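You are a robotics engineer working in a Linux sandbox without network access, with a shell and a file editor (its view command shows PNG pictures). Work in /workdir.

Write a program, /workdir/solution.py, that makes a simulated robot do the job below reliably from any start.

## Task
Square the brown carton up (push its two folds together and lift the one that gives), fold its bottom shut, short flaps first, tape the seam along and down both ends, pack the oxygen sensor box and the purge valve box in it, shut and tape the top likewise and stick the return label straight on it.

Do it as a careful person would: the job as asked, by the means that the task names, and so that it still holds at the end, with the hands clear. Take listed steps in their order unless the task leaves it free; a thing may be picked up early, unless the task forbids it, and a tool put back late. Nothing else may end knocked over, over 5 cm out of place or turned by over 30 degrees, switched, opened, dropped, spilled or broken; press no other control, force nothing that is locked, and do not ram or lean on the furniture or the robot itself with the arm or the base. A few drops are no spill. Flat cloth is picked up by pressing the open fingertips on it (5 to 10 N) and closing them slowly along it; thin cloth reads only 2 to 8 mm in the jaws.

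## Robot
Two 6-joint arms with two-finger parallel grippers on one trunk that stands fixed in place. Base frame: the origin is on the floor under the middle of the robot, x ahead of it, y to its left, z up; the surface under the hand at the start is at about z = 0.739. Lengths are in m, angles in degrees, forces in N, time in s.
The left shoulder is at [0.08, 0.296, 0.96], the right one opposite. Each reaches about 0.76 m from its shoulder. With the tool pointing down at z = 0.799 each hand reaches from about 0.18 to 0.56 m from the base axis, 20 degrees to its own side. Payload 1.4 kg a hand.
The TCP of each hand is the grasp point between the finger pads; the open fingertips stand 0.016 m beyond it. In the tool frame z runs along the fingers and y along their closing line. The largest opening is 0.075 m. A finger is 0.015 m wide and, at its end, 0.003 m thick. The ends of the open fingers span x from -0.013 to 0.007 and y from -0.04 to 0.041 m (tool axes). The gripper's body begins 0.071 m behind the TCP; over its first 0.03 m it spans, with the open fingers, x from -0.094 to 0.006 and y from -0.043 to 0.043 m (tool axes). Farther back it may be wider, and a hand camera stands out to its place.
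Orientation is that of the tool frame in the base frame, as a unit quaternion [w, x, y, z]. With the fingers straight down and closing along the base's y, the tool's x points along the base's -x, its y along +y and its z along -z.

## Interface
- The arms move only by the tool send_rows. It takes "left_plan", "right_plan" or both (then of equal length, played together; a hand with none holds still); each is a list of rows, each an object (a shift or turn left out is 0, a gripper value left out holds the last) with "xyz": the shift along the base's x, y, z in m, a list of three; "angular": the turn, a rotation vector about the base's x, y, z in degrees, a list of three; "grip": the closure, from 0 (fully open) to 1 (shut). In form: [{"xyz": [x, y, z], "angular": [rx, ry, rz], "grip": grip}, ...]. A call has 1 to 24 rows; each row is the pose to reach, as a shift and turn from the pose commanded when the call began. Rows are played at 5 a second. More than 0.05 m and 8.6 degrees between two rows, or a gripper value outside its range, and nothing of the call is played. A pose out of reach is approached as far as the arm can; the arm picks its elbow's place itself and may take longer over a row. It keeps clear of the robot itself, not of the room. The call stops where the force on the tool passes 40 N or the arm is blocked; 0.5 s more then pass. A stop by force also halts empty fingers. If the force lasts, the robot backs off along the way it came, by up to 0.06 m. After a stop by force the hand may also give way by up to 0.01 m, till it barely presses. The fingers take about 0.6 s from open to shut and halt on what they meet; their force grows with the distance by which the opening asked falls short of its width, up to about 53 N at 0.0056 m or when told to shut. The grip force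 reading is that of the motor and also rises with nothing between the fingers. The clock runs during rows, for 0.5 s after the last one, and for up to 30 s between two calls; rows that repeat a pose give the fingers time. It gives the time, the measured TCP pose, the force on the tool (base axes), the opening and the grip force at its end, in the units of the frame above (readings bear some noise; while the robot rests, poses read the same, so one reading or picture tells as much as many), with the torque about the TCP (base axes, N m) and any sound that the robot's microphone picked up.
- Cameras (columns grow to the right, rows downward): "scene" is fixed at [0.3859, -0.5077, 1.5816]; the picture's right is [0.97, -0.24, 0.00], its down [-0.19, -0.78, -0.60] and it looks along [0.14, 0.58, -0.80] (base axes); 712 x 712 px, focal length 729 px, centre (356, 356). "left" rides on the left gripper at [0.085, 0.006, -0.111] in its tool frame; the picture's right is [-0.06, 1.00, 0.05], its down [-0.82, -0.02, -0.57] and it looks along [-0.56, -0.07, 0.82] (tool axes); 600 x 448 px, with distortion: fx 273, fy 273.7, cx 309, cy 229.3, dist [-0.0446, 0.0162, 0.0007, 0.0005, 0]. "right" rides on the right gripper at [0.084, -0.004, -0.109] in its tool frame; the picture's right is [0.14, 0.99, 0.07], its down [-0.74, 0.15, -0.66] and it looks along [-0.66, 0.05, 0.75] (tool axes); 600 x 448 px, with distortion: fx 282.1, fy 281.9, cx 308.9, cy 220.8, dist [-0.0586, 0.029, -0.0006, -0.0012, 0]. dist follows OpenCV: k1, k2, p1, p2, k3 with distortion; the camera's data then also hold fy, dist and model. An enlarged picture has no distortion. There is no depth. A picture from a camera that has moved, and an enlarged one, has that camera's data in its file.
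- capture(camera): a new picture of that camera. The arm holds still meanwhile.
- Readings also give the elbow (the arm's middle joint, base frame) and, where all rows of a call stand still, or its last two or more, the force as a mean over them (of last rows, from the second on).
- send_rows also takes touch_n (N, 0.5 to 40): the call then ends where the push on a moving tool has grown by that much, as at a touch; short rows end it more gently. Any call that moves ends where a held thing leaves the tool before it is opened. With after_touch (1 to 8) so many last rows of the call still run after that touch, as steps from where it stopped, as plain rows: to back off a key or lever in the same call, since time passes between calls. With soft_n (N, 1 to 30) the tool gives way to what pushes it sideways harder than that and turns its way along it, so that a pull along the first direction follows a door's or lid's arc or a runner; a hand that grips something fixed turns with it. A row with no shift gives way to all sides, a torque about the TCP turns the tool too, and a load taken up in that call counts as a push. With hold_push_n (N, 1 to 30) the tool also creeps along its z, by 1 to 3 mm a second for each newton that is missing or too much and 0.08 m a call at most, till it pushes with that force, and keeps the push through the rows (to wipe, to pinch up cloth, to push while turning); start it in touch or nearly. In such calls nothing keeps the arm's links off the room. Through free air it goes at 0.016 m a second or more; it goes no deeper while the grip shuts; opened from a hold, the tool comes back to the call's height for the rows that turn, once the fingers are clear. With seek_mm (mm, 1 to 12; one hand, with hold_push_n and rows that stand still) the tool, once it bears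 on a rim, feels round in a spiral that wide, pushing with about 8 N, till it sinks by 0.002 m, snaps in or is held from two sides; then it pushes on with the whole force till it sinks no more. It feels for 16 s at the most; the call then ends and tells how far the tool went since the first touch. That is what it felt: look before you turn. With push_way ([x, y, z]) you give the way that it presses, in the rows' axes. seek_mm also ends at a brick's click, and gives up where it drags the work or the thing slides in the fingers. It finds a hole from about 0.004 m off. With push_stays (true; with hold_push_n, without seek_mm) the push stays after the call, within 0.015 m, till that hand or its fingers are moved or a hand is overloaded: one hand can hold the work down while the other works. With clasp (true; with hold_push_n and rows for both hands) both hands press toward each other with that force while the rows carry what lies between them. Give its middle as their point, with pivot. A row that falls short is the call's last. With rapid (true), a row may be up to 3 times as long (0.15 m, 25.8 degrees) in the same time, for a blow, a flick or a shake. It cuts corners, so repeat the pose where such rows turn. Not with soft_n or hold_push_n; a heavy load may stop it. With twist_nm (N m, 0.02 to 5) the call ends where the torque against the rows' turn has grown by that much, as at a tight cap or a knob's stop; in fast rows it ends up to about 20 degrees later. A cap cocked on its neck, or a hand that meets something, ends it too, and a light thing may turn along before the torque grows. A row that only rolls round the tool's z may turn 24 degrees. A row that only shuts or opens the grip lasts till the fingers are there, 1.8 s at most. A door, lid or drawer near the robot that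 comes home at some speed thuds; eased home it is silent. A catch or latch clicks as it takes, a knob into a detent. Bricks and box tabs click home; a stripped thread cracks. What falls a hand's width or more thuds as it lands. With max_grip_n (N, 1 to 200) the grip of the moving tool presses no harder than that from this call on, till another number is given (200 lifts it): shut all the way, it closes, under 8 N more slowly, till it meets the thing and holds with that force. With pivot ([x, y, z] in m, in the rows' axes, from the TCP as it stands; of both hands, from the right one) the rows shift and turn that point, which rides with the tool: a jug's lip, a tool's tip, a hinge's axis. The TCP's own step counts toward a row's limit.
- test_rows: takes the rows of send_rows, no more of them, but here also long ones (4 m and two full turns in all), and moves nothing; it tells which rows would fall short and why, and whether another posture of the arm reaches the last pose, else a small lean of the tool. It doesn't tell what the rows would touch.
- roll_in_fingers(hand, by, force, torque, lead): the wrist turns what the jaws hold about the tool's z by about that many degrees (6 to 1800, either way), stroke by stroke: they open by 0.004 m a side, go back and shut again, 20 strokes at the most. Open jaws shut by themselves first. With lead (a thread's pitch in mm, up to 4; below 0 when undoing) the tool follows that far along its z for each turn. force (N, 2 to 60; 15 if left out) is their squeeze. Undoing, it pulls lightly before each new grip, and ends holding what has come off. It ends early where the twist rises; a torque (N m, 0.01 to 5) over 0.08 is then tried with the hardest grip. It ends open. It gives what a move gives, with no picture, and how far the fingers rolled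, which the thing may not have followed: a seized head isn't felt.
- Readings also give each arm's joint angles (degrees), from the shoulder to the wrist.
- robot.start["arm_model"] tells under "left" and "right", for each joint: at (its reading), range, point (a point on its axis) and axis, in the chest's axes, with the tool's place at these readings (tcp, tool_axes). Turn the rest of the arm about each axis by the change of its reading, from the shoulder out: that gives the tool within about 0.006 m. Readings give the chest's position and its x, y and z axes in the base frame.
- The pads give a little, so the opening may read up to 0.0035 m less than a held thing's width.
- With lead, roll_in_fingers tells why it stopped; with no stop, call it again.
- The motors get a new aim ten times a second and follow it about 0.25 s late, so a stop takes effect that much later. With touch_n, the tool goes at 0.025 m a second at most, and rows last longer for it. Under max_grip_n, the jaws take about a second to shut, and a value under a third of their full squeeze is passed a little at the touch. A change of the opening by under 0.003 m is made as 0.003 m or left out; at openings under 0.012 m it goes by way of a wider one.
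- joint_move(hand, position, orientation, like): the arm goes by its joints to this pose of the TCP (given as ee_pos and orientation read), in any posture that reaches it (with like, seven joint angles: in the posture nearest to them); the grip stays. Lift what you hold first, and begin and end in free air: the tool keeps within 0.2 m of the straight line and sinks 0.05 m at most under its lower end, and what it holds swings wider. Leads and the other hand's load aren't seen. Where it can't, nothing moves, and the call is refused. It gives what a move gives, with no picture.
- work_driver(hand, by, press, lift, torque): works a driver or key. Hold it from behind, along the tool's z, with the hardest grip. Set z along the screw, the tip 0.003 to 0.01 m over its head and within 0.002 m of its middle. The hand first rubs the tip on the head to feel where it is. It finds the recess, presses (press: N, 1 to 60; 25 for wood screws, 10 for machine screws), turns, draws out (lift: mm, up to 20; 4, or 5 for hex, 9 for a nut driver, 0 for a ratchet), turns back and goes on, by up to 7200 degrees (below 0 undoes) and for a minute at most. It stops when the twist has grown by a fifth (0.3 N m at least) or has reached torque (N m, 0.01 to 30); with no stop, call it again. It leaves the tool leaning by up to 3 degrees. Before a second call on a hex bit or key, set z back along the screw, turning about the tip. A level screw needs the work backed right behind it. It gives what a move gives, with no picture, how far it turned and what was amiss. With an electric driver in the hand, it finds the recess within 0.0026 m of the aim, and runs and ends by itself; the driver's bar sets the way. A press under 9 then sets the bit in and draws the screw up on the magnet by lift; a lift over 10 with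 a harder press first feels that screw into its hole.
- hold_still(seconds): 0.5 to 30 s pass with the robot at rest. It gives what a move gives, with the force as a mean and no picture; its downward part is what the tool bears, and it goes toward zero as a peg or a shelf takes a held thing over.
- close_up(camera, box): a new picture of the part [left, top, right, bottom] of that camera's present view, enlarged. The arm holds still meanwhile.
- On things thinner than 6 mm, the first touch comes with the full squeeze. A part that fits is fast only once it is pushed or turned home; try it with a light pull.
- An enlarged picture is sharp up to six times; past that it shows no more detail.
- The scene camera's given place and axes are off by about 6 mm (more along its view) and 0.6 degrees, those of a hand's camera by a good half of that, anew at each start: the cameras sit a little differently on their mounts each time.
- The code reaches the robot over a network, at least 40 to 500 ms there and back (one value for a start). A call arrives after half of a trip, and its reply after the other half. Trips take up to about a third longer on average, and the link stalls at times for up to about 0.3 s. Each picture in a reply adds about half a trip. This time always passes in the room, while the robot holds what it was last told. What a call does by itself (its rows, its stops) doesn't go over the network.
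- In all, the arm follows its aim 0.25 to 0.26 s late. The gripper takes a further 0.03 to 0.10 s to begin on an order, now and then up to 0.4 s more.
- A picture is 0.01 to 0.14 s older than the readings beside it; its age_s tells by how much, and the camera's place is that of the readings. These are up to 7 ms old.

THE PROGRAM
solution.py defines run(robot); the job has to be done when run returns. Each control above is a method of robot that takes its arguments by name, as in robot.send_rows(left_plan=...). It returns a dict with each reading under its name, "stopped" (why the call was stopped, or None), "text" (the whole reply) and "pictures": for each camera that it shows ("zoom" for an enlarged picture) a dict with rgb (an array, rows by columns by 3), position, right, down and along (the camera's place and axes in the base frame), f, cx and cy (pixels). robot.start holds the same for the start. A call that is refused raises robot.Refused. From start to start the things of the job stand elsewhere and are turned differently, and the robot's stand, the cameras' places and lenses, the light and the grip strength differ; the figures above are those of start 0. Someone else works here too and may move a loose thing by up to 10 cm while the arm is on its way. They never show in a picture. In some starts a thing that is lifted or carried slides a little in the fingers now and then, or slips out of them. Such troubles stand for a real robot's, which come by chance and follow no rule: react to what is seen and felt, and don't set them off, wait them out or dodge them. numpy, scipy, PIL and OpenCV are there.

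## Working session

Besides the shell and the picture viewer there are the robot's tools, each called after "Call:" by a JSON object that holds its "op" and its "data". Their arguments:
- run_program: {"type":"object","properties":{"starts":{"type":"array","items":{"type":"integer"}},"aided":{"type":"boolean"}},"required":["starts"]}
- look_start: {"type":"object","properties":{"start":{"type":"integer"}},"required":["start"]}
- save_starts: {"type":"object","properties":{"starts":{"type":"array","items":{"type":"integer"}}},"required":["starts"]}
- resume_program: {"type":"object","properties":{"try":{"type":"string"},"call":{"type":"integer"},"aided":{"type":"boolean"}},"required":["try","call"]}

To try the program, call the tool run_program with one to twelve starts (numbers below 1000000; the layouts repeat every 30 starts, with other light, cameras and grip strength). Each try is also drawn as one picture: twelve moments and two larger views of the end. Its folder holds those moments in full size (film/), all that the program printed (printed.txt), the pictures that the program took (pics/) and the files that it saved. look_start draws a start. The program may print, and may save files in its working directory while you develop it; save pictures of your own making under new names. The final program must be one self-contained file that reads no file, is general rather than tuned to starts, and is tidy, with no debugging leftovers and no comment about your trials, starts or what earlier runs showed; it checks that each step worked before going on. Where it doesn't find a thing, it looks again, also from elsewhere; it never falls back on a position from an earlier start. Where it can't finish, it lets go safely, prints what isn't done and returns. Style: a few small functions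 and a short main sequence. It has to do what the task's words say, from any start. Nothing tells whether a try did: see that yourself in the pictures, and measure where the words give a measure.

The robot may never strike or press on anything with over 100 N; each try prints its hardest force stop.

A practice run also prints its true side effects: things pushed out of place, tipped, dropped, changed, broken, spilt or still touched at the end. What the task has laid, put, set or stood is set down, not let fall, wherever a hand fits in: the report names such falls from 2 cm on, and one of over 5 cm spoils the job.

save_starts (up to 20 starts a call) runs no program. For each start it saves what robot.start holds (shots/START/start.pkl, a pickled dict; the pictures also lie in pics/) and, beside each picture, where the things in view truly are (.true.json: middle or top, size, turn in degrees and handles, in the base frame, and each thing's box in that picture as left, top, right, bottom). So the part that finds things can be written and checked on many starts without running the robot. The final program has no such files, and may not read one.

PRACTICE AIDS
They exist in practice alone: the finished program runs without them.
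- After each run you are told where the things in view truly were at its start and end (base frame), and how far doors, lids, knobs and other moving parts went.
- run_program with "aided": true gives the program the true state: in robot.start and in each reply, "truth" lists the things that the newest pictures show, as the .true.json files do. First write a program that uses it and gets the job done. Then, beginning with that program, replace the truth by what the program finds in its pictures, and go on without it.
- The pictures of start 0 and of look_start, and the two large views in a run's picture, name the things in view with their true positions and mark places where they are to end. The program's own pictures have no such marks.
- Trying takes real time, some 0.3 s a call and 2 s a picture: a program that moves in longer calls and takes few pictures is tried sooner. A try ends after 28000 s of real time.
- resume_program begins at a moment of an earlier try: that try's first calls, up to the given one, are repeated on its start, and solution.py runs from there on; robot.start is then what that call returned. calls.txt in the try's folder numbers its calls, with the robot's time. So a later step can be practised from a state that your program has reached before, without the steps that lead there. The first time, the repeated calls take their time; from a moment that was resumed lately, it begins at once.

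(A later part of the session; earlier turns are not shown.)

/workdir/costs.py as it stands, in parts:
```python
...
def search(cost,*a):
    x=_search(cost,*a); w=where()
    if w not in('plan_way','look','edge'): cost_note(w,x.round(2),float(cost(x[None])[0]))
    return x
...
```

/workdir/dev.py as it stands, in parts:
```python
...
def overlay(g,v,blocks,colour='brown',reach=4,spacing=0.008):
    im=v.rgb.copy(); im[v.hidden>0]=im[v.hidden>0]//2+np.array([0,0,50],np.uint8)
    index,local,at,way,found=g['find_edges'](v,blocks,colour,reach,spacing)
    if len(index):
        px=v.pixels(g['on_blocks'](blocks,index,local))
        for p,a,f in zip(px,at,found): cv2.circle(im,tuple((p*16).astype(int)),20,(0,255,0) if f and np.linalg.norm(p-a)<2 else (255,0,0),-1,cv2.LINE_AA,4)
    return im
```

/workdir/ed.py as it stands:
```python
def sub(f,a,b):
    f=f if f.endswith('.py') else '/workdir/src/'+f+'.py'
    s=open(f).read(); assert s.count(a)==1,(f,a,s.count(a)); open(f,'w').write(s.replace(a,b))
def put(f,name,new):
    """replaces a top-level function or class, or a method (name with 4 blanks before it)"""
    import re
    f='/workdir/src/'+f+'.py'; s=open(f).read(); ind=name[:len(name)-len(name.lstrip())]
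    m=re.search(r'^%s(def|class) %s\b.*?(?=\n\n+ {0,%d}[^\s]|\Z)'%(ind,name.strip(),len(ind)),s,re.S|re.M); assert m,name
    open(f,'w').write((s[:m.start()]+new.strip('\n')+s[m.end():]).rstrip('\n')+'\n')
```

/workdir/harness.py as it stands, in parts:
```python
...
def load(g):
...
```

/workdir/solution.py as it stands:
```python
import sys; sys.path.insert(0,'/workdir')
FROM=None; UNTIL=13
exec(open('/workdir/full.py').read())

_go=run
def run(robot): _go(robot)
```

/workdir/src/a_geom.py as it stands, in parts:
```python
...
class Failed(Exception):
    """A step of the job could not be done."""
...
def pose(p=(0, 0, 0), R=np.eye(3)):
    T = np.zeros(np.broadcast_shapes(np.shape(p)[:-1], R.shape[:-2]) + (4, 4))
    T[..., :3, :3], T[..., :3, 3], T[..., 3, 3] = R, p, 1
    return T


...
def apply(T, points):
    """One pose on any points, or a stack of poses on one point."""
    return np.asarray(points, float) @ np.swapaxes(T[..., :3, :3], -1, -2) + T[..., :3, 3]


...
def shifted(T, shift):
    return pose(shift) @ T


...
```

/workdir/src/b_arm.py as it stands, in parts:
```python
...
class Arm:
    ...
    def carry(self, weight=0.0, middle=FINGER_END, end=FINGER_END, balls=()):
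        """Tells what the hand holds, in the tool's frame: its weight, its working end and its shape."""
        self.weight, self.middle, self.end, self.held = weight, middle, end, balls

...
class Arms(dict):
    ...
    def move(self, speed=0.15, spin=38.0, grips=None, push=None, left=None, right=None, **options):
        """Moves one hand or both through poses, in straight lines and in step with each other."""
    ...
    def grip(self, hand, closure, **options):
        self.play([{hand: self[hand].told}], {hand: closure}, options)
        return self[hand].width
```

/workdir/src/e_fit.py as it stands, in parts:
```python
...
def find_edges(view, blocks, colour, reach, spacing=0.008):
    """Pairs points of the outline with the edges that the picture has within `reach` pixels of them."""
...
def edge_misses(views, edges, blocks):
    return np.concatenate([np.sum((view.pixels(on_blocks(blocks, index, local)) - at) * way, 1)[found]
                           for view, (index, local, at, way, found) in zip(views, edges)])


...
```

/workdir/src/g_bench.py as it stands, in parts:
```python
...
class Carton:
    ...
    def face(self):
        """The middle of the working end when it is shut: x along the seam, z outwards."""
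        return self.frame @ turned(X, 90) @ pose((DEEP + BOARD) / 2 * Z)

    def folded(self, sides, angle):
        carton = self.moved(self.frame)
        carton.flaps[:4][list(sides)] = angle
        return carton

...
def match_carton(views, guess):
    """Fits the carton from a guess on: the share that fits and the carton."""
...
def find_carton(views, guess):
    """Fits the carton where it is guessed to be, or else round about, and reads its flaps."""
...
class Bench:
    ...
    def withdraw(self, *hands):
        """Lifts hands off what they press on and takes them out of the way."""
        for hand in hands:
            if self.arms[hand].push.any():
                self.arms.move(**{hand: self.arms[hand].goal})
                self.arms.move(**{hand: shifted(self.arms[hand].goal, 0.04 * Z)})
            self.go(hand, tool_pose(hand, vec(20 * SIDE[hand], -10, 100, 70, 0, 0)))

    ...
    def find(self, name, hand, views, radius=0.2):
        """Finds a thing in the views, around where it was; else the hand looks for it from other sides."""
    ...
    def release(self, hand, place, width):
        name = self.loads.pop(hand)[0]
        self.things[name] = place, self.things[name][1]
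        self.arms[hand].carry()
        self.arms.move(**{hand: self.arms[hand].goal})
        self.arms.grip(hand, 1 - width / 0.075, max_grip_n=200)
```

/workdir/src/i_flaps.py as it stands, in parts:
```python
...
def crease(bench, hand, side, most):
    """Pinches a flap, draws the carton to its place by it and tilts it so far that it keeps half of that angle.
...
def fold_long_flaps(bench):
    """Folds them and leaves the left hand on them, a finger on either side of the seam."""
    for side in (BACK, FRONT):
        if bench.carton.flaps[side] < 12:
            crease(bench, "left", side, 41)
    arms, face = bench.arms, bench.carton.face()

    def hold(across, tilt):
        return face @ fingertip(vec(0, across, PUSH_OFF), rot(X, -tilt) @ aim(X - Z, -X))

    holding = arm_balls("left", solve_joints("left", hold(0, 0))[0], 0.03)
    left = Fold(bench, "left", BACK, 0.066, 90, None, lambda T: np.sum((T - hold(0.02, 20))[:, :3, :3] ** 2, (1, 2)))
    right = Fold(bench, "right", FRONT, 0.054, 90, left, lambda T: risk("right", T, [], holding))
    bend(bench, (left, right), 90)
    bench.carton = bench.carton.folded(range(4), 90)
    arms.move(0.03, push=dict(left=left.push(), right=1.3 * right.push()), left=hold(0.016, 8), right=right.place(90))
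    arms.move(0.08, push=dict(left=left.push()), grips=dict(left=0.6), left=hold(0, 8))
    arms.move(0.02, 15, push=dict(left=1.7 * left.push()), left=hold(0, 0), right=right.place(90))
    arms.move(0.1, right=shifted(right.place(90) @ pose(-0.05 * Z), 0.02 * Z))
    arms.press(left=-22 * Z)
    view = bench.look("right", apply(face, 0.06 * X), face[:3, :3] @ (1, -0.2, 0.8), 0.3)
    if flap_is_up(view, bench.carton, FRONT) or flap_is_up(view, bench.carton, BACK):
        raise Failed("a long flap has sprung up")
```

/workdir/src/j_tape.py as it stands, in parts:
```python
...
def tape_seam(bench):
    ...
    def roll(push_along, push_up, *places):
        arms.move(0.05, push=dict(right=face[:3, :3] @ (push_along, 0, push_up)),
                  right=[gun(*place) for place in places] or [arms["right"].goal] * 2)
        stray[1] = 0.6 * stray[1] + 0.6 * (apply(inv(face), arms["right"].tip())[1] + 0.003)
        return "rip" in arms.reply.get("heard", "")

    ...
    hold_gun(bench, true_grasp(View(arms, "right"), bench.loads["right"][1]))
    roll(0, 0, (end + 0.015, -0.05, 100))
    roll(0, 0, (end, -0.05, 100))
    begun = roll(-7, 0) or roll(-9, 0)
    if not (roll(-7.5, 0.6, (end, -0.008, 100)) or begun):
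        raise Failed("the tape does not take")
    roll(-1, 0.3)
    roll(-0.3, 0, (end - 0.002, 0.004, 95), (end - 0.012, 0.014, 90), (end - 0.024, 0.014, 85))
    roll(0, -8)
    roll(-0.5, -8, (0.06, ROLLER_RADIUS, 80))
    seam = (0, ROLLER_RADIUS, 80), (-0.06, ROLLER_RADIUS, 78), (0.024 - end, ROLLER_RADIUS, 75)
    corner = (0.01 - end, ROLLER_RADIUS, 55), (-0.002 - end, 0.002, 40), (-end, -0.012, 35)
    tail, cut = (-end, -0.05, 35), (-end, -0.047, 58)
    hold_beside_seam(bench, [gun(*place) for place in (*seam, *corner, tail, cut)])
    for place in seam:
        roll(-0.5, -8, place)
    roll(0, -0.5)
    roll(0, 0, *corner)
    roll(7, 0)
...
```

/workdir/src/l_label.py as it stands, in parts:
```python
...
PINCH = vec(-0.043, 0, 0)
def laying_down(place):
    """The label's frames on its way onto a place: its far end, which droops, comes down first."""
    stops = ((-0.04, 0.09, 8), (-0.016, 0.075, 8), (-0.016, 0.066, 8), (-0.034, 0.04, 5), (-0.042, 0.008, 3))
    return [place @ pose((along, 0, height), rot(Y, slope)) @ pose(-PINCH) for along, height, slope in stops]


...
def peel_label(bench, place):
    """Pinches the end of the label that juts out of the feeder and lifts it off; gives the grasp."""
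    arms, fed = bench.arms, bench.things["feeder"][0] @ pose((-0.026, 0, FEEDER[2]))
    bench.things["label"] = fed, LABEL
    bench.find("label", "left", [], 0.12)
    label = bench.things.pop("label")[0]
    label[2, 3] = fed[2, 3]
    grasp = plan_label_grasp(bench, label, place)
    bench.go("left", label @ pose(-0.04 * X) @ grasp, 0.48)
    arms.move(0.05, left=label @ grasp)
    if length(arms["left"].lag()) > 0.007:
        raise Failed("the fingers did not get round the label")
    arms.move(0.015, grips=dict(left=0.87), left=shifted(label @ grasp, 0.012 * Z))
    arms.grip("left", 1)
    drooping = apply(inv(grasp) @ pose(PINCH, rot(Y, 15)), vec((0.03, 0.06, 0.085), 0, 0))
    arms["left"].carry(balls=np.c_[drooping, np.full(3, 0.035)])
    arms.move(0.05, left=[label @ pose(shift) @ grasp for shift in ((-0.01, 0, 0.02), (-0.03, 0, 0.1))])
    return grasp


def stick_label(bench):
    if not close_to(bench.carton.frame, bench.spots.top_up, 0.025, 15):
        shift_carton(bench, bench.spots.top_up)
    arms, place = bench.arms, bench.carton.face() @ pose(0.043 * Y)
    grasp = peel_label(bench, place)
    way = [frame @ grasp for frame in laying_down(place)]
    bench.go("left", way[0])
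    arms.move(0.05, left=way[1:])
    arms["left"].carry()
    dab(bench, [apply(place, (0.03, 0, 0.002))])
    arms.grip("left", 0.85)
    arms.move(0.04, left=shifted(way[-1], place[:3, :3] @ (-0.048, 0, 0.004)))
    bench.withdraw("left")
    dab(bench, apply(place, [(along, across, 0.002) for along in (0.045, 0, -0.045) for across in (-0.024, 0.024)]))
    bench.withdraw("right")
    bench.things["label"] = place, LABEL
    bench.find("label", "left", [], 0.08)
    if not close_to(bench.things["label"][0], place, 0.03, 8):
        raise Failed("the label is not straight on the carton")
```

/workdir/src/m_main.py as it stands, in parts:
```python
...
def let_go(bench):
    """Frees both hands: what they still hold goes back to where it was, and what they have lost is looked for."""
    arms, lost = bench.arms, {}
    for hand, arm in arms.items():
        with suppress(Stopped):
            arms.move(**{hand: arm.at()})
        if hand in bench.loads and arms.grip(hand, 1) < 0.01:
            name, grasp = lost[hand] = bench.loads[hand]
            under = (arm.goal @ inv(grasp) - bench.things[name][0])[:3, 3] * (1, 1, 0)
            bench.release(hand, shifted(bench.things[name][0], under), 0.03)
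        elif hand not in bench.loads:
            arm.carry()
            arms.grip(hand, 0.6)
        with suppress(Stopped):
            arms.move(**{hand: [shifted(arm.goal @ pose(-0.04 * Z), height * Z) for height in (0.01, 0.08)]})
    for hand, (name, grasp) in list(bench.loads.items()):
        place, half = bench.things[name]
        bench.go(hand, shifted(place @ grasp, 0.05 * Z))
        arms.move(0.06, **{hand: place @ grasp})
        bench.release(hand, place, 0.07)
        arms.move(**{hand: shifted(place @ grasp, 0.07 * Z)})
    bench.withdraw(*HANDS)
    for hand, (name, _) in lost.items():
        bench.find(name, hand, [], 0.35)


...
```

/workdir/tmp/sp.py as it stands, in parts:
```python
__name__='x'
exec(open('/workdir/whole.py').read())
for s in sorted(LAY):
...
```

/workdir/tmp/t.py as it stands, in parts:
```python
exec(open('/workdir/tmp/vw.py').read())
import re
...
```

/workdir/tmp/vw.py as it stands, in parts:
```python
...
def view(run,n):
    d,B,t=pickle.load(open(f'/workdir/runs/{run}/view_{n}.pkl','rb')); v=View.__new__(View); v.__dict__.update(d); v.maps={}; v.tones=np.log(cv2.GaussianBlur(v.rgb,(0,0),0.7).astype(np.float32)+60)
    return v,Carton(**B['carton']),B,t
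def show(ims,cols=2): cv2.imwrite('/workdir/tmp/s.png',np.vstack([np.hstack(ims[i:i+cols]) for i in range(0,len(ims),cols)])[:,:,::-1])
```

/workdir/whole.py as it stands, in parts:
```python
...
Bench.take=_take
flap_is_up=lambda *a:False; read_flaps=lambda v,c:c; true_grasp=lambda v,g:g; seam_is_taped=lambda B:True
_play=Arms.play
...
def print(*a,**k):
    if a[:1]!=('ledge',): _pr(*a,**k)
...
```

```bash
cd /workdir && cat tmp/vw.py; ls runs/118_start5/pics | sed -n 1,400p | tr '\n' ' ' | cut -c1-1500; ls runs/118_start5 | head -30; cat full.py
```

```text
import sys,pickle,json,glob; sys.path.insert(0,'/workdir')
import harness,dev; harness.load(globals())
def view(run,n):
    d,B,t=pickle.load(open(f'/workdir/runs/{run}/view_{n}.pkl','rb')); v=View.__new__(View); v.__dict__.update(d); v.maps={}; v.tones=np.log(cv2.GaussianBlur(v.rgb,(0,0),0.7).astype(np.float32)+60)
    return v,Carton(**B['carton']),B,t
def show(ims,cols=2): cv2.imwrite('/workdir/tmp/s.png',np.vstack([np.hstack(ims[i:i+cols]) for i in range(0,len(ims),cols)])[:,:,::-1])
000_left.json 000_left.png 000_right.json 000_right.png 000_scene.json 000_scene.png 002_left.json 002_left.png 003_right.json 003_right.png 006_left.json 006_left.png 007_right.json 007_right.png 009_left.json 009_left.png 010_right.json 010_right.png 013_left.json 013_left.png 014_right.json 014_right.png 016_left.json 016_left.png 018_right.json 018_right.png 020_left.json 020_left.png 021_right.json 021_right.png 024_left.json 024_left.png 025_right.json 025_right.png 028_left.json 028_left.png 029_right.json 029_right.png 032_left.json 032_left.png 047_right.json 047_right.png 064_left.json 064_left.png 065_right.json 065_right.png 083_left.json 083_left.png 084_right.json 084_right.png 102_left.json 102_left.png 103_right.json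 103_right.png 130_left.json 130_left.png 131_right.json 131_right.png 145_left.json 145_left.png 146_right.json 146_right.png 164_left.json 164_left.png 165_right.json 165_right.png 181_left.json 181_left.png 182_right.json 182_right.png 215_left.json 215_left.png 216_right.json 216_right.png 230_left.json 230_left.png 231_right.json 231_right.png 246_left.json 246_left.png 247_right.json 247_right.png 270_right.json 270_right.png 283_left.json 283_left.png 284_right.json 284_right.png 300_right.json 300_right.png 302_right.json 302_right.png 308_right.json 308_right.png 339_right.json 339_right.png 348_left.json 348_left.png 349_right.json 349_right.png 353_left.json 353_left.png 354_right.json 354_right.png 359_left.json 359_left.png 360_right.j
calls.txt
film
film.png
log.pkl
pics
printed.txt
solution.py
src
step_0.pkl
step_1.pkl
step_10.pkl
step_11.pkl
step_12.pkl
step_13.pkl
step_2.pkl
step_3.pkl
step_4.pkl
step_5.pkl
step_6.pkl
step_7.pkl
step_8.pkl
step_9.pkl
trace.txt
view_102.pkl
view_103.pkl
view_115.pkl
view_116.pkl
view_131.pkl
view_132.pkl
view_146.pkl
# development wrapper for whole runs; exec'd by solution.py after FROM, UNTIL are set
import harness,dev,time,pickle,traceback,builtins,glob,shutil
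harness.load(globals()); _NAMES=NAMES; exec(open('/workdir/exp.py').read()); TRUE=NAMES; NAMES=_NAMES
TRACE=open('trace.txt','a'); DEV['step']=0
def tr(*a): builtins.print(f"{DEV['step']}[{harness.LOG[0].n}]",*a,file=TRACE,flush=True)
def print(*a):
    tr('!',*a)
    if str(a[0]).startswith(('Trouble','Stopped')): builtins.print(f"{DEV['step']}[{harness.LOG[0].n}]",' '.join(map(str,a))[:70])
harness.print=lambda *a:tr('!',*a)
exec(open('/workdir/costs.py').read())
def ints(a): return ' '.join('%d'%x for x in np.round(a))
def carton_state(guess=False):
    R=DEV['R']
    try:
        e=DEV['B'].carton; t=canon(Carton(*harness.true_carton(R,globals(),None)),e); d=difference(t.frame,e.frame)
        return f"off {ints(d[:3]*1000)}, {ints(d[3:])} op {t.opening:.0f} fl {ints(t.flaps[:4])}"+(f" / {e.opening:.0f} fl {ints(e.flaps[:4])}" if guess else '')
    except Exception as x: return f"at {ints(1000*e.frame[:3,3])} {heading(e.frame[:3,0]):.0f} op {e.opening:.0f} fl {ints(e.flaps)}" if guess else ''
def thing_off(k,frame):
    R=DEV['R']; t=R.truth and R.fresh.get(TRUE[k])
    if not t: return ''
    d=inv(frame)@R.mem['W']@pose(t['centre'],rot(Z,t['yaw']+90*(k=='label'))); return f"{k} off {ints(1000*d[:3,3])}, {wrap(heading(d[:3,0]),180):.0f} tilt {t['tilt']}"
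def caller():
    f=sys._getframe(); out=[]
    while f:
        n=f.f_code.co_filename
        if '/src/' in n and not n.endswith('b_arm.py') and f.f_code.co_name not in('<lambda>','<listcomp>','attempt','run'): out.append(f'{f.f_code.co_name}:{f.f_lineno}')
        f=f.f_back
    return '<'.join(out[:2])
def each_call(name,r):
    if 'B' not in DEV or name in('capture','close_up'): return
    B=DEV['B']; A=B.arms
    tr('.',caller(),carton_state(),'|',' ; '.join(ints(1000*(a.tip()-apply(a.goal,a.end)))+' F '+ints(a.force) for h in HANDS for a in [noted(A[h],r)]),
       *[thing_off(k,noted(A[h],r).at()@inv(g)) for h,(k,g) in B.loads.items()],r.get('heard',''))
def noted(a,r): b=Arm.__new__(Arm); b.__dict__.update(a.__dict__); b.note(r); return b
def after(cls,name,then):
    f=getattr(cls,name)
    def g(*a,**k): r=f(*a,**k); then(r,*a); return r
    setattr(cls,name,g)
def begun(r,B,*a):
    R=DEV['R']; DEV['B']=B; dev.saveviews(sys._getframe(2).f_locals['views'],R.truth)
    if R.truth:
        c=R.truth['brown carton']; R.mem['C']=C=B.carton.front(); R.mem['W']=C@inv(pose([*c['centre'][:2],c['foot_top_z'][0]],rot(Z,harness.true_yaw(R))))
        tr('calibrated',(1000*(C[:3,3]-[*c['centre'][:2],c['foot_top_z'][0]])).round(),turn_of(R.mem['W'][:3,:3]).round(1))
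after(Bench,'__init__',begun)
after(Bench,'find',lambda r,B,k,*a:tr('found',k,'%.2f'%DEV['share'],thing_off(k,B.things[k][0])))
after(Bench,'see_carton',lambda r,B,*a:tr('seen %.2f'%DEV['share'],carton_state(True)))
after(View,'__init__',lambda r,s,*a:'B' in DEV and pickle.dump(({k:x for k,x in s.__dict__.items() if k not in('tones','maps')},plain(DEV['B']),DEV['R'].truth and DEV['R'].fresh),open(f"view_{DEV['R'].n}.pkl",'wb')))
def shares(f):
    def g(*a,**k):
        r=f(*a,**k); n=DEV['R'].n,f,isinstance(a[1],str) and a[1]; DEV['share']=max(r[0],DEV['share']) if DEV.get('at')==n else r[0]; DEV['at']=n; return r
    return g
match_thing,match_carton=shares(match_thing),shares(match_carton)
def peek(*names):
    def f(r,A,*a):
        c=caller()
        if c.startswith(names): DEV['R'].capture(camera='scene'); tr('peek',c,carton_state(),*[ints(1000*-A[h].lag())+' F '+ints(A[h].force)+' ;' for h in HANDS])
    after(type(DEV['B'].arms),'play',f)
def plain(B): return {k:(v.__dict__ if k in('carton','spots') else v) for k,v in B.__dict__.items() if k!='arms'}
def revive(d,A):
    B=Bench.__new__(Bench); B.__dict__.update(d); B.arms=A; B.carton=Carton(**d['carton']); B.spots=Spots.__new__(Spots); B.spots.__dict__.update(d.get('spots',{})); return B
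_run,_attempt=run,attempt
def attempt(B,step):
    k=DEV['step']=DEV.get('next',FROM[1] if FROM else 0); DEV['next']=k+1
    pickle.dump((DEV['R'].n,plain(B),{h:a.__dict__ for h,a in B.arms.items()}),open(f'step_{k}.pkl','wb')); tr('STEP',ALL[k][0])
    _attempt(B,step)
    pickle.dump((DEV['R'].n,plain(B),{h:a.__dict__ for h,a in B.arms.items()}),open(f'step_{k+1}.pkl','wb'))
ALL=STEPS; STEPS=ALL[FROM[1] if FROM else 0:UNTIL]
def run(robot):
    global survey,Arms
    t0=time.time(); shutil.copytree('/workdir/src','src',dirs_exist_ok=True)
    if FROM:
        n,d,arms=pickle.load(open(f'/workdir/runs/{FROM[0]}/step_{FROM[1]}.pkl','rb')); R,A=harness.begin(robot,globals(),FROM[0],n)
        for h in A: A[h].__dict__.update(arms[h]); A[h].note(R.start)
        B=DEV['B']=revive(d,A); survey=lambda arms:B
    else: R,A=harness.begin(robot,globals())
    DEV['R']=R; Arms=lambda robot:A; R.hook=each_call
    try:
        if FROM and 'prepare' in globals(): prepare(B)
        _run(R)
    except Exception: tr('!',traceback.format_exc()); builtins.print(traceback.format_exc()[-300:])
    builtins.print('calls',R.n,'%.0f s real'%(time.time()-t0))
```

```bash
cd /workdir && cat > tmp/t1.py <<'E'
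exec(open('/workdir/tmp/vw.py').read())
(a,C,B,t),(b,_,_,_)=view('118_start5',240),view('118_start5',241); views=[a,b]
print(C.flaps)
def support(carton):
    blocks=carton.blocks(); edges=[find_edges(v,blocks,"brown",3) for v in views]
    return np.sum(1/(1+(edge_misses(views,edges,blocks)/2)**2))-0.35*sum(len(e[0]) for e in edges)
s,c=find_carton(views,C); print(s,c.flaps,c.frame[:3,3])
print([round(support(c.folded([FRONT],x))) for x in range(40,96,4)])
print([round(support(c.folded([BACK],x))) for x in range(40,96,4)])
print([round(support(c.folded([BACK,FRONT],x))) for x in range(40,96,4)])
g=C.folded((FRONT,BACK),50); s,c=find_carton(views,g); print(s,c.flaps,c.frame[:3,3])
show([dev.overlay(v,c.blocks(),globals()) if 0 else v.rgb for v in views])
E
python3 tmp/t1.py; grep -n "def overlay" -A12 dev.py; cat src/e_fit.py
```

```text
[90. 90. 90. 90.  0.  0.  0.  0.]
0.7790432801822323 [90. 90. 90. 90.  0.  0.  0.  0.] [ 0.425 -0.101  0.87 ]
[105, 104, 115, 144, 136, 133, 137, 130, 127, 126, 134, 142, 136, 134]
[71, 78, 83, 137, 122, 107, 110, 114, 122, 118, 130, 131, 133, 141]
[48, 54, 70, 153, 130, 111, 118, 114, 118, 112, 146, 147, 138, 145]
0.8138747884940778 [52. 90. 52. 90.  0.  0.  0.  0.] [ 0.425 -0.101  0.87 ]
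45:def overlay(g,v,blocks,colour='brown',reach=4,spacing=0.008):
46-    im=v.rgb.copy(); im[v.hidden>0]=im[v.hidden>0]//2+np.array([0,0,50],np.uint8)
47-    index,local,at,way,found=g['find_edges'](v,blocks,colour,reach,spacing)
48-    if len(index):
49-        px=v.pixels(g['on_blocks'](blocks,index,local))
50-        for p,a,f in zip(px,at,found): cv2.circle(im,tuple((p*16).astype(int)),20,(0,255,0) if f and np.linalg.norm(p-a)<2 else (255,0,0),-1,cv2.LINE_AA,4)
51-    return im


# ------------------------------------------------- fitting shapes to pictures

def colour_map(view, colour):
    """From 0 to 1 for each pixel: how well it has that colour."""
    r, g, b = (np.log(cv2.GaussianBlur(view.rgb, (0, 0), 0.8).astype(np.float32) + 6) - view.cast).transpose(2, 0, 1)
    margins = {"brown": (r - b - 0.3, 2 * (g - b - 0.1), 0.75 - r + g, 2 * (r - g + 0.02), r - 3.7),
               "blue": (b - r - 0.75, 2 * (b - g - 0.2)),
               "green": (g - r - 0.55, 2 * (g - b - 0.15)),
               "red": (r - b - 0.6, r - 2 * g + b),
               "white": (g - 5.15, 2 * (0.2 - r + b), 2 * (0.13 + r - b)),
               "pale": (g - 4.6, 3 * (0.12 - r + g), 3 * (r - b + 0.05)),
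               "grey": (g - 3.9, 3 * (b - r - 0.05), 0.6 - b + r)}[colour]
    likeness = np.clip(0.5 + 4 * np.min(margins, axis=0), 0, 1)
    if colour in BOXES:
        for blob in cv2.findContours((likeness > 0.8).astype(np.uint8), cv2.RETR_EXTERNAL, cv2.CHAIN_APPROX_SIMPLE)[0]:
            cv2.fillConvexPoly(likeness, cv2.convexHull(blob), 1)
    return likeness


def robot_mask(view, arms):
    mask = np.zeros(view.rgb.shape[:2], np.uint8)
    for hand, arm in arms.items():
        for hull in arm_hulls(hand, view.joints[hand] + arm.zero, view.widths[hand])[:5 if hand == view.hand else None]:
            pixels = view.pixels(apply(arm.stand, hull))
            if pixels.min() > -5e3:
                cv2.fillConvexPoly(mask, cv2.convexHull(pixels.astype(np.int32)), 1)
    return cv2.dilate(mask, np.ones((7, 7), np.uint8))


def sample(image, pixels, outside=0):
    x, y = np.asarray(pixels, np.float32).reshape(len(pixels), -1, 2).transpose(2, 0, 1)
    found = cv2.remap(image, x, y, cv2.INTER_LINEAR, borderValue=outside)
    return found.reshape(pixels.shape[:-1] + image.shape[2:])


def first_hits(blocks, origin, rays):
    """How far each ray gets before it meets a block, and which way the face there looks."""
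    reach, facing = np.full(len(rays), np.inf), np.zeros((len(rays), 3))
    for T, half in blocks:
        start, along = apply(inv(T), origin), rays @ T[:3, :3] + 1e-12
        enter, leave = (-np.sign(along) * half - start) / along, (np.sign(along) * half - start) / along
        far = enter.max(1)
        hit = (far < leave.min(1)) & (far > 0) & (far < reach)
        reach[hit], facing[hit] = far[hit], T[:3, :3].T[enter.argmax(1)[hit]]
    return reach, facing


def outline(view, blocks, spacing):
    """Points on the blocks' outlines that the view shows: block, place on it, outward way in the picture, and
    whether something other than the blocks lies behind."""
    found = []
    for k, (T, half) in enumerate(blocks):
        eye = apply(inv(T), view.origin)
        for a, b, c in ((0, 1, 2), (1, 2, 0), (2, 0, 1)):
            count = int(2 * half[a] / spacing)
            for sb, sc in ((1, 1), (1, -1), (-1, 1), (-1, -1)):
                if count and (sb * eye[b] > half[b]) != (sc * eye[c] > half[c]):
                    out = sb * np.eye(3)[b] + sc * np.eye(3)[c]
                    found += [np.r_[k, out + np.eye(3)[a] * ((2 * i + 1) / count - 1), T[:3, a], T[:3, :3] @ out]
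                              for i in range(count)]
    found = np.array(found)
    index, local, along, out = found[:, 0].astype(int), found[:, 1:4], found[:, 4:7], found[:, 7:]
    sight = on_blocks(blocks, index, local) - view.origin
    across = np.cross(sight, along)
    across *= (np.sign(np.sum(across * out, 1)) * np.linalg.norm(sight, axis=1) / np.linalg.norm(across, axis=1))[:, None]
    (inner, inner_face), (outer, outer_face) = (first_hits(blocks, view.origin, sight + s * across) for s in (-0.003, 0.01))
    pixels = view.pixels(view.origin + sight)
    normals = view.pixels(view.origin + sight + 0.003 * across) - pixels
    tangents = view.pixels(view.origin + sight + 0.001 * along) - pixels + 1e-9
    sideways = tangents[:, ::-1] * (1, -1) / np.linalg.norm(tangents, axis=1, keepdims=True)
    sideways *= np.sign(np.sum(sideways * normals, 1))[:, None]
    shown = (first_hits(blocks, view.origin, sight)[0] > 0.995) & (outer > 0.97)
    shown &= (outer > 1.05) | (abs(np.sum(inner_face * outer_face, 1)) < 0.9)
    return index[shown], local[shown], pixels[shown], sideways[shown], np.isinf(outer[shown])


def on_blocks(blocks, index, local):
    frames, halves = (np.array(parts)[index] for parts in zip(*blocks))
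    return np.einsum("nij,nj->ni", frames[:, :3, :3], local * halves) + frames[:, :3, 3]


def find_edges(view, blocks, colour, reach, spacing=0.008):
    """Pairs points of the outline with the edges that the picture has within `reach` pixels of them."""
    index, local, pixels, sideways, alone = outline(view, blocks, spacing)
    if not len(index):
        return index, local, pixels, sideways, np.zeros(0, bool)
    steps = np.arange(-reach - 3, reach + 4)
    lines = pixels[:, None] + steps[:, None] * sideways[:, None]
    tones, own = sample(view.tones, lines), sample(view.coloured(colour), lines)
    hidden = sample(view.hidden, lines, 1) > 0
    change = np.linalg.norm(tones[:, 4:-2] - tones[:, 2:-4], axis=2)
    fitting = own[:, :-6] * np.where(alone[:, None], 1 - own[:, 6:], own[:, 6:]) * ~(hidden[:, :-6] | hidden[:, 6:])
    peaks = np.pad((change[:, 1:-1] >= change[:, :-2]) & (change[:, 1:-1] > change[:, 2:]), ((0, 0), (1, 1)))
    score = peaks * (change > 0.06) * (fitting > 0.3) * np.sqrt(change) * fitting * (1 - 0.5 * abs(steps[3:-3]) / reach)
    rows, best = np.arange(len(index)), np.clip(score.argmax(1), 1, 2 * reach - 1)
    a, b, c = (change[rows, best + k] for k in (-1, 0, 1))
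    offset = best - reach + np.clip((a - c) / (2 * (a - 2 * b + c) - 1e-9), -0.5, 0.5)
    seen = ~hidden[:, reach:reach + 7].any(1)
    return index[seen], local[seen], (pixels + offset[:, None] * sideways)[seen], sideways[seen], score[rows, best][seen] > 0


def edge_misses(views, edges, blocks):
    return np.concatenate([np.sum((view.pixels(on_blocks(blocks, index, local)) - at) * way, 1)[found]
                           for view, (index, local, at, way, found) in zip(views, edges)])


def fit_shape(views, shape, start, spread, colour, reaches=(16, 10, 6, 4, 3), spacing=0.008):
    """Moves the blocks shape(x) onto the edges in the views; gives x and the share of the outline that fits."""
    x = np.array(start, float)
    for reach in reaches:
        edges = [find_edges(view, shape(x), colour, reach, spacing) for view in views]
        x = fit(lambda x: edge_misses(views, edges, shape(x)), start, spread, (reach / 2, reach / 4), x)
    return x, np.sum(abs(edge_misses(views, edges, shape(x))) < 2) / (5 + sum(len(edge[0]) for edge in edges))
```

```bash
cd /workdir && for f in runs/1[01][0-9]_start*/trace.txt; do python3 - $f <<'E'
import sys,re
L=[l for l in open(sys.argv[1]) if ' roll:' in l]
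if L:
    out='';prev=1e9
    for l in L:
        n=int(re.search(r'roll:\d+<tape_seam:(\d+)',l).group(1))
        if n<prev: out+='\n   '
        prev=n; out+=('R' if 'rip' in l.split('|')[1] else '.')+('S' if 'snap' in l else '')
    print(sys.argv[1].split('/')[1],out.replace('\n',''))
E
done
```

```text
100_start4    ..RR..RRRRR..RR.S..   ..RR..RRRRR..RRRS..
101_start0    ..RR..RRRRR..RR.S..
101_start1    .R..R..RRRRR..RR.S..
101_start2    ..RR..RRRRR..RR.S..   ..RR..RRRRR..RRRS..
101_start5    ..RR..RRRRR..RR.S..   ..RR..RRRRR..   ..RRS..RRRRR..   ..RRS..RRRRR..   .R..RS..RRRRR..
109_start0    ..RR..RRRRR..RR.S..   ..RR..RRRRR..RRRS..   ..RR..RRRRR..RRRS..   ..RR..RRRRR..RRRS..
109_start1    .R..R..RRRRR..RR.S..   ..RR..RRRRR..RR.S..
109_start12    ..RR..RRRRR..RR.S..   ..RR..RRRRR..RR.S..
109_start2    ..RR..RRRRR..RR.S..   ..RR...RRRR..RR.S..
109_start6    ..RR..RRRRR..RR.S..   ..RR..RRRRR..RR.S..
118_start2    ..RR..RRRRR..RR.S..   ..RR..RRRRR..RRRS..
118_start3    ..RR..RRRRR..RR.S..
118_start4    ..RR..RRRRR..RR.S..   ..RR..RRRRR..RRRS..
118_start5    ..RR.....S.........   ..RR.R.RRRR..RR.S..   ..RR..RRRRR..RRRS..
```

```bash
cd /workdir && python3 - <<'E'
from ed import *
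import re
s=open('src/g_bench.py').read()
s=re.sub(r'def flap_is_up.*?\n\n\n','',s,flags=re.S,count=1); open('src/g_bench.py','w').write(s)
sub('i_flaps','''        if bench.carton.flaps[side] < 12:
            crease(bench, "left", side, 41)
''','''        if bench.carton.flaps[side] < 12:
            crease(bench, "left", side, 41)
        bench.carton = bench.carton.folded([side], min(bench.carton.flaps[side], 50))
''')
sub('i_flaps','''    if flap_is_up(view, bench.carton, FRONT) or flap_is_up(view, bench.carton, BACK):
        raise Failed("a long flap has sprung up")
''','''    _, across, up = apply(inv(match_carton([view], bench.carton)[1].face()), arms["left"].tip())
    if abs(across) > 0.013 or abs(up) > 0.015:
        raise Failed("the hand does not hold both long flaps down")
''')
sub('j_tape','''    roll(0, -8)
    roll(-0.5, -8, (0.06, ROLLER_RADIUS, 80))
''','''    if not any([roll(0, -8), roll(-0.5, -8, (0.06, ROLLER_RADIUS, 80))]):
        raise Failed("the tape does not take on the seam")
''')
sub('/workdir/whole.py','flap_is_up=lambda *a:False;','match_carton=lambda v,c:(1,c);')
sub('l_label','''    label = bench.things.pop("label")[0]
''','''    label = bench.things.pop("label")[0]
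''')
E
cat src/h0_open.py src/h_turn.py src/k_pack.py
```

```text
# ---------------------------------------------------- squaring the carton up

LOWER_FINGER, FINGER_CORNER = FINGER_END - 0.025 * Y, FINGER_END + 0.007 * X


def slide_carton(bench, goal):
    """Presses a fingertip of either hand on the flat carton and slides it."""
    arms, paths, beside, down = bench.arms, {}, None, dict(left=-5 * Z, right=-5 * Z)
    frames = [blend(bench.carton.frame, goal, share) for share in np.linspace(0, 1, 4)]
    for hand in HANDS:
        points = [apply(frame, (-0.13 * SIDE[hand], -0.01, 0.003)) for frame in frames]
        paths[hand] = plan_stroke(hand, points, [(bench.blocks(), beside)] * 4, lambda T, k: 1 + T[:, 2, 2], 25)
        beside = bench.balls(hand, *paths[hand])
    for hand in HANDS:
        bench.go(hand, shifted(paths[hand][0], 0.03 * Z), 1)
    arms.move(0.05, **{hand: paths[hand][0] for hand in HANDS})
    arms.press(**down)
    arms.move(0.06, 20, push=down, **paths)
    ends = {hand: path[-1] for hand, path in paths.items()}
    for _ in range(2):
        lags = {hand: (apply(T, FINGER_END) - arms[hand].tip()) * (1, 1, 0) for hand, T in ends.items()}
        arms.move(0.06, push=down, **{hand: shifted(arms[hand].goal, lag) for hand, lag in lags.items()})
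    arms.move(0.06, **ends)
    arms.move(**{hand: shifted(T, 0.04 * Z) for hand, T in ends.items()})
    bench.carton = bench.carton.moved(goal)
    bench.see_carton()


def on_ledge(front, across, height, lean=30):
    """The shut left hand with the corner of its fingers there."""
    return front @ pose((0.03, across, height), rot(X, lean) @ rot(Y, -26) @ rot(Z, 6) @ aim(-Z, -X)) @ pose(-FINGER_CORNER)


def at_fold(front, along, height, lean=45, turn=15):
    """The open right hand with the end of its lower finger there."""
    return front @ pose((along, -0.112, height), rot(Z, turn) @ rot(Y, lean) @ aim(-Z, -Y)) @ pose(-LOWER_FINGER)


def on_wall(front, angle):
    along, _, height = vec(0.117, 0, BOARD) + rot(Y, -angle) @ (0.158, 0, -BOARD)
    return at_fold(front, along, height, np.interp(angle, (45, 90), (45, 55)), np.interp(angle, (90, 135), (15, 25)))


def opening_risk(bench, front):
    """0 where the hands have room to square the carton up, and the left one has the table under it."""
    poses = dict(left=[on_ledge(front, -0.152, 0, 16), on_ledge(front, -0.135, 0)],
                 right=[on_wall(front, angle) for angle in (0, 20, 45)])
    return np.maximum(0, 3 - bench.inside(apply(front, (0.03, -0.14, 0))) / 0.012) ** 2 \
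        + sum(risk(hand, bench.arms[hand].as_read(T), [], margin=0.01) for hand in HANDS for T in poses[hand])


def hold_ledge(bench):
    """Presses the left fingertip on the strip by which the lower flap juts out; gives the table's height as it feels."""
    arms, front = bench.arms, bench.carton.front()
    bench.go("left", on_ledge(front, -0.152, 0.03, 16), 1)
    arms.move(0.05, left=on_ledge(front, -0.152, -0.004, 16))
    arms.press(left=-5 * Z)
    front[2, 3] = arms["left"].tip()[2]
    arms.move(left=[on_ledge(front, -0.15, height, 16) for height in (0.02, 0.02, 0.0085)])
    arms.move(0.03, left=on_ledge(front, -0.124, 0.0085, 16))
    arms.move(0.005, 15, push=dict(left=front[:3, :3] @ (0, 1, -8)), left=on_ledge(front, -0.124, 0.005, 16))
    arms.move(0.005, 15, push=dict(left=front[:3, :3] @ (0, 2, -12)), left=on_ledge(front, -0.124, 0.005))
    arms.press(left=front[:3, :3] @ (0, 2, -18))
    return front[2, 3]


def raise_walls(bench):
    """Holds the lower layer down by the ledge of its flap, pushes the right fold at the left one and lifts it, and
    holds it well past upright until the creases have set, so that the carton springs back to square."""
    arms, front, first = bench.arms, bench.carton.front(), bench.carton.opening
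    arms["left"].carry(end=FINGER_CORNER)
    arms["right"].carry(end=LOWER_FINGER)
    table = hold_ledge(bench)
    bench.go("right", at_fold(front, 0.305, 0.03), 1 / 3)
    arms.move(0.04, push=dict(right=-1.5 * Z), right=at_fold(front, 0.303, 0.002))
    arms.move(0.03, push=dict(right=-1.5 * Z - 3.5 * front[:3, 0]), right=at_fold(front, 0.285, 0.002))
    for angles in ((5,), (10, 20, 30, 45)):
        print("ledge", round(1000 * (arms["left"].tip()[2] - table), 1))
        if abs(arms["left"].tip()[2] - table - 0.003) > 0.002:
            raise Failed("the finger is not on the flap")
        arms.move(0.04, push=dict(right=-3 * front[:3, 0] * (first < 10)),
                  right=[at_fold(front, 0.115 + SHORT * cosd(a), SHORT * sind(a) - 0.004) for a in angles])
    arms.move(0.12, right=[on_wall(front, angle) for angle in range(50, 141, 6)])
    arms.robot.hold_still(seconds=9)
    arms.move(0.12, right=[on_wall(front, angle) for angle in range(135, 40, -10)])
    for arm in arms.values():
        arm.carry()
    bench.carton = bench.carton.opened(90)
    arms.move(left=on_ledge(front, -0.126, 0.006))
    arms.move(0.08, grips=dict(right=1), left=on_ledge(front, -0.145, 0.04), right=arms["right"].goal)


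def square_up(bench):
    bench.see_carton()
    for slack in (0.012, 0.015, 0.02):
        if bench.carton.opening < 10 and not close_to(bench.carton.frame, bench.spots.flat, slack, 300 * slack):
            slide_carton(bench, bench.spots.flat)
    raise_walls(bench)
    bench.see_carton(*(bench.carton.opened(angle) for angle in (2, 25, 55)))
    if bench.carton.opening < 82:
        raise Failed("the carton did not stay open")


# -------------------------------------------------------- turning the carton

SCOOP = 18.0


def slickness(T, push):
    """0 where the shut fingers press that way with the rubber edge of one pad."""
    along, across, straight = (push @ T[:, :3, :3]).T
    return (along / 0.55) ** 4 + np.maximum(0, 1 - abs(across) / 0.3) ** 2 + (1 - straight)


def lead_carton(bench, pin, *legs):
    """Takes the carton between two fingertips, on a line through `pin`, and leads it through lists of frames."""
    arms, frames = bench.arms, np.array(sum(legs, [bench.carton.frame]))
    scenes = [(bench.blocks(bench.carton.moved(frame)),) for frame in frames]
    inward = {hand: SIDE[hand] * frames[:, :3, 0] for hand in HANDS}
    paths = {hand: plan_stroke(hand, apply(frames, pin - SIDE[hand] * (LONG / 2 + BOARD + 0.002) * X), scenes,
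                               lambda T, k: slickness(T, inward[hand][k]), 25) for hand in HANDS}

    def tips_at(k, gap=0.0):
        return {hand: shifted(paths[hand][k], -gap * inward[hand][k]) for hand in HANDS}

    for hand, T in tips_at(0, 0.02).items():
        bench.go(hand, T, 1)
    arms.move(0.05, **tips_at(0))
    done = 0
    for count in (1, *map(len, legs)):
        done += count
        arms.move(0.08, push={hand: 8 * inward[hand][done - 1] for hand in HANDS},
                  **{hand: paths[hand][done - count:done] for hand in HANDS})
        if (arms["right"].tip() - arms["left"].tip()) @ inward["left"][done - 1] < LONG - 0.008:
            break
    arms.move(**tips_at(done - 1))
    arms.move(0.08, **tips_at(done - 1, 0.03))
    bench.carton = bench.carton.moved(frames[done - 1]).at_height(bench.level)
    bench.see_carton(*bench.carton.tumbled())


def shift_carton(bench, goal):
    lead_carton(bench, np.zeros(3), [blend(bench.carton.frame, goal, share) for share in (0.25, 0.5, 0.75, 1)])


def roll_carton(bench):
    """Lifts the carton beside its middle, so that it swings by a quarter turn, and sets it down."""
    middle = bench.carton.balance()
    *rising, end = (bench.carton.tipped(angle, middle).frame for angle in (-27, -54, -90))
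    lead_carton(bench, middle + 0.058 * end[2, :3], rising + [shifted(end, 0.06 * Z)], [end])


def plan_pinch(bench, goal):
    """Poses that scoop up the edge of the lying carton's upper flap and tip the carton over its far edge."""
    carton, edge = bench.carton, vec(0, -DEEP / 2 - FLAP, (SHORT + BOARD) / 2)
    end, heel = carton.moved(goal), -edge - FLAP * sind(carton.flaps[4]) * Y
    _, ahead, below = carton.balance() - edge - 0.028 * Y
    raised, leant = carton.tipped(-angle_of(ahead, -below), edge), end.tipped(32, heel)
    stages = [carton.tipped(-SCOOP, edge), raised] \
        + [carton.moved(blend(raised.frame, leant.frame, share)).at_height(bench.level + 0.03) for share in (0, 0.5, 1)] \
        + [leant, end.tipped(16, heel), end]

    def poses(x):
        grasp = fingertip(edge + vec(x[..., 2], 0.028, 0), rot(Z, x[..., 0]) @ aim(Y, X) @ rot(Z, 180 * (x[..., 1] > 0)))
        path = [stage.frame @ grasp for stage in stages]
        return [shifted(path[0], apply(carton.frame, edge) - apply(stages[0].frame, edge))] + path + [path[-1] @ pose(-0.05 / cosd(x[..., :1]) * Z)]

    def cost(x):
        return sum(risk("left", T, blocks, None, 0.03, (), 24) for T, blocks in zip(poses(x), scenes)) + (x[:, 0] / 150) ** 2 + (x[:, 2] / 0.06) ** 2

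    scenes = [bench.blocks(stage) for stage in [carton] + stages + [end]]
    x = search(cost, (-65, -1, -0.03), (65, 1, 0.03), 80, 5)
    return poses(x)


def stand_on_end(bench, goal):
    """Stands the lying carton up, with the end that faces the robot on top."""
    arms, carton = bench.arms, bench.carton
    if carton.stands():
        return
    path = plan_pinch(bench, goal)
    slope = carton.frame[:3, :3] @ rot(X, -SCOOP)
    ready = shifted(path[0], 0.014 * slope[:, 2])
    bench.withdraw("right")
    bench.go("left", shifted(ready, -0.05 * slope[:, 1]), 0.35)
    arms.move(0.08, left=[ready, shifted(ready, 0.025 * Z)])
    arms.move(0.08, grips=dict(left=1), left=shifted(path[0], 0.06 * Z))
    arms.move(0.1, 30, left=path[1:6])
    arms.move(0.08, 25, left=path[6:-1] + [shifted(path[-2], 0.022 * Z)] * 6 + [path[-2]])
    arms.grip("left", 0.6)
    arms.move(left=path[-1])
    bench.carton = carton.moved(goal)
    bench.see_carton(carton)
    if not bench.carton.stands():
        raise Failed("the carton does not stand on its end")


def turn_over(bench):
    """Lays the carton on its side and then stands it on its bottom."""
    if bench.carton.is_shut():
        bench.carton = bench.carton.reversed()
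    for _ in range(7):
        if bench.carton.stands() or close_to(bench.carton.frame, bench.spots.lying, 0.025, 10):
            return stand_on_end(bench, bench.spots.packing)
        if bench.carton.frame[2, 2] > 0.9:
            shift_carton(bench, bench.spots.lying)
        else:
            roll_carton(bench)
    raise Failed("the carton could not be turned over")


# -------------------------------------------------------------------- packing

def box_balls(half, grasp):
    r = half[2] / 2
    middles = [(x, y * (half[1] - r), z * r) for x in np.linspace(r - half[0], half[0] - r, 5) for y in (-1, 1) for z in (-1, 1)]
    return np.c_[apply(inv(grasp), middles), np.full(len(middles), r)]


def plan_box_grasp(bench, name, place):
    """A grasp of a box that suits both where it is and where it is to go: the hand's poses on it, here and there."""
    frame, half = bench.things[name]
    blocks = bench.blocks(without=[name])

    def poses(x):
        offset, tilt, lean, first, second = x.T
        grasp = fingertip(vec(offset * (half[0] - 0.02), 0, half[2] - 0.022), rot(Y, tilt) @ aim(-Z, X))
        return turned(Z, 180 * (first > 0)) @ turned(X, lean) @ grasp, turned(Z, 180 * (second > 0)) @ grasp

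    def cost(x):
        return (x[:, 2] / 12) ** 2 + x[:, 0] ** 2 + sum(
            risk("left", shifted(T @ grasp, up * Z), blocks, None, 2 * half[1] + spare, (), 0)
            for T, grasp, spare in zip((frame, place), poses(x), (0.02, 0.008)) for up in (0, 0.03))

    x = search(cost, (-1, -35, -18, -1, -1), (1, 35, 18, 1, 1), 200)
    return poses(x)


def plan_rise(bench, hand, T, height, width, held=()):
    """Poses that lift the hand out of a narrow place, leaning as the arm's reach asks."""
    blocks, shares = bench.blocks(), np.linspace(0, 1, 7)

    def poses(x):
        return [fingertip(apply(T, FINGER_END) + vec(s * x[..., 0], s * x[..., 1], 0.025 + s * (height - 0.025)),
                          from_turn(s * x[..., 2:]) @ T[:3, :3]) for s in shares]

    def cost(x):
        return sum(risk(hand, stop, blocks, None, width, held, 0) for stop in poses(x)[1:]) + 0.3 * np.sum((x / bound) ** 2, 1)

    bound = vec(0.08, 0.08, 45, 45, 45)
    x = search(cost, -bound, bound, 120, 6)
    return poses(x)


def move_box(bench, name, place, height):
    """Takes a box and sets it down at a place, coming from that height over it."""
    arms, half, plans = bench.arms, bench.things[name][1], []

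    def plan():
        plans.append(plan_box_grasp(bench, name, place))
        return plans[-1][0]

    bench.take(name, "left", bench.reach_for(name, "left", plan, 0.05, 0), 2 * half[1], 20)
    grasp, width = plans[-1][1], 2 * half[1] + 0.008
    arms["left"].carry(1.2, inv(grasp)[:3, 3], balls=box_balls(half, grasp))
    arms.move(0.08, left=shifted(arms["left"].goal, 0.04 * Z))
    rise = plan_rise(bench, "left", place @ grasp, height, width, arms["left"].held)
    bench.go("left", rise[-1])
    arms.move(0.09, 25, left=rise[-2::-1])
    arms.move(0.04, left=place @ grasp)
    bench.release("left", place, width)
    arms.move(0.12, left=rise)


def clear_boxes(bench):
    """Sets boxes aside that lie where the carton needs room."""
    for name in sorted(BOXES, key=lambda name: -bench.things[name][0][1, 3]):
        def awkward(T):
            return ((length(T[..., :2, 3] - arm_foot("left")[:2]) - 0.38) / 0.12) ** 4

        if crowding(bench, name, bench.things[name][0], 0.04, False) > 0.7:
            move_box(bench, name, free_place(bench, name, 0.065, (0.25, 0.05, -90), (0.56, 0.5, 90), awkward), 0.05)


def pack(bench, name):
    """Stacks the boxes crosswise in the middle, where the short flaps can swing past them."""
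    height = bench.things[name][1][2] + 2 * bench.things["green"][1][2] * (name == "blue")
    place = bench.carton.face() @ pose((BOARD - DEEP + height) * Z, rot(Z, 90 * (name == "blue")))
    bench.withdraw("right")
    for slack in (0.004, 0.006, 0.012) if name == "green" else (0.015, 0.02):
        move_box(bench, name, place, bench.level + DEEP + FLAP + 0.035 + bench.things[name][1][2] - place[2, 3])
        bench.find(name, "left", [bench.look("left", place[:3, 3], Z, 0.33)])
        if close_to(bench.things[name][0], place, slack, 12):
            return
    raise Failed(f"the {NAMES[name]} does not lie right in the carton")
```

```bash
cd /workdir && python3 - <<'E'
from ed import *
put('m_main','let_go','''
def put_back(bench, hand):
    name, grasp = bench.loads[hand]
    place = bench.things[name][0]
    bench.go(hand, shifted(place @ grasp, 0.05 * Z))
    bench.arms.move(0.06, **{hand: place @ grasp})
    bench.release(hand, place, 0.07)
    bench.arms.move(**{hand: shifted(place @ grasp, 0.07 * Z)})


def let_go(bench):
    """Frees both hands: what they still hold goes back to where it was, and what they have lost is looked for.
    The sticky label stays in the hand."""
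    arms, lost = bench.arms, {}
    loads = {hand: load for hand, load in bench.loads.items() if load[0] != "label"}
    for hand, arm in arms.items():
        with suppress(Stopped):
            arms.move(**{hand: arm.at()})
        if hand in loads and arms.grip(hand, 1) < 0.01:
            lost[hand], grasp = loads.pop(hand)
            before = bench.things[lost[hand]][0]
            bench.release(hand, shifted(before, (arm.goal @ inv(grasp) - before)[:3, 3] * (1, 1, 0)), 0.03)
        elif hand not in bench.loads:
            arm.carry()
            arms.grip(hand, 0.6)
        with suppress(Stopped):
            arms.move(**{hand: [shifted(arm.goal @ pose(-0.04 * Z), height * Z) for height in (0.01, 0.08)]})
    for hand in loads:
        put_back(bench, hand)
    bench.withdraw(*HANDS)
    for hand, name in lost.items():
        bench.find(name, hand, [], 0.35)
''')
sub('l_label','''lifts it off; gives the grasp."""''','''lifts it off."""''')
sub('l_label','''    arms.grip("left", 1)
    drooping = apply(inv(grasp) @ pose(PINCH, rot(Y, 15)), vec((0.03, 0.06, 0.085), 0, 0))
    arms["left"].carry(balls=np.c_[drooping, np.full(3, 0.035)])
    arms.move(0.05, left=[label @ pose(shift) @ grasp for shift in ((-0.01, 0, 0.02), (-0.03, 0, 0.1))])
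    return grasp
''','''    with suppress(Stopped):
        arms.grip("left", 1)
    drooping = apply(inv(grasp) @ pose(PINCH, rot(Y, 15)), vec((0.03, 0.06, 0.085), 0, 0))
    arms["left"].carry(balls=np.c_[drooping, np.full(3, 0.035)])
    bench.loads["left"] = "label", grasp
    arms.move(0.05, grips=dict(left=1), left=[label @ pose(shift) @ grasp for shift in ((-0.01, 0, 0.02), (-0.03, 0, 0.1))])
''')
sub('l_label','''    grasp = peel_label(bench, place)
    way = [frame @ grasp for frame in laying_down(place)]
    bench.go("left", way[0])
    arms.move(0.05, left=way[1:])
    arms["left"].carry()
''','''    if not bench.loads:
        peel_label(bench, place)
    way = [frame @ bench.loads["left"][1] for frame in laying_down(place)]
    bench.go("left", way[0])
    arms.move(0.05, left=way[1:])
    arms["left"].carry()
    bench.loads.clear()
''')
E
sed -n 55,90p src/l_label.py
```

```text
        arms.grip("left", 1)
    drooping = apply(inv(grasp) @ pose(PINCH, rot(Y, 15)), vec((0.03, 0.06, 0.085), 0, 0))
    arms["left"].carry(balls=np.c_[drooping, np.full(3, 0.035)])
    bench.loads["left"] = "label", grasp
    arms.move(0.05, grips=dict(left=1), left=[label @ pose(shift) @ grasp for shift in ((-0.01, 0, 0.02), (-0.03, 0, 0.1))])


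def stick_label(bench):
    if not close_to(bench.carton.frame, bench.spots.top_up, 0.025, 15):
        shift_carton(bench, bench.spots.top_up)
    arms, place = bench.arms, bench.carton.face() @ pose(0.043 * Y)
    if not bench.loads:
        peel_label(bench, place)
    way = [frame @ bench.loads["left"][1] for frame in laying_down(place)]
    bench.go("left", way[0])
    arms.move(0.05, left=way[1:])
    arms["left"].carry()
    bench.loads.clear()
    dab(bench, [apply(place, (0.03, 0, 0.002))])
    arms.grip("left", 0.85)
    arms.move(0.04, left=shifted(way[-1], place[:3, :3] @ (-0.048, 0, 0.004)))
    bench.withdraw("left")
    dab(bench, apply(place, [(along, across, 0.002) for along in (0.045, 0, -0.045) for across in (-0.024, 0.024)]))
    bench.withdraw("right")
    bench.things["label"] = place, LABEL
    bench.find("label", "left", [], 0.08)
    if not close_to(bench.things["label"][0], place, 0.03, 8):
        raise Failed("the label is not straight on the carton")
```

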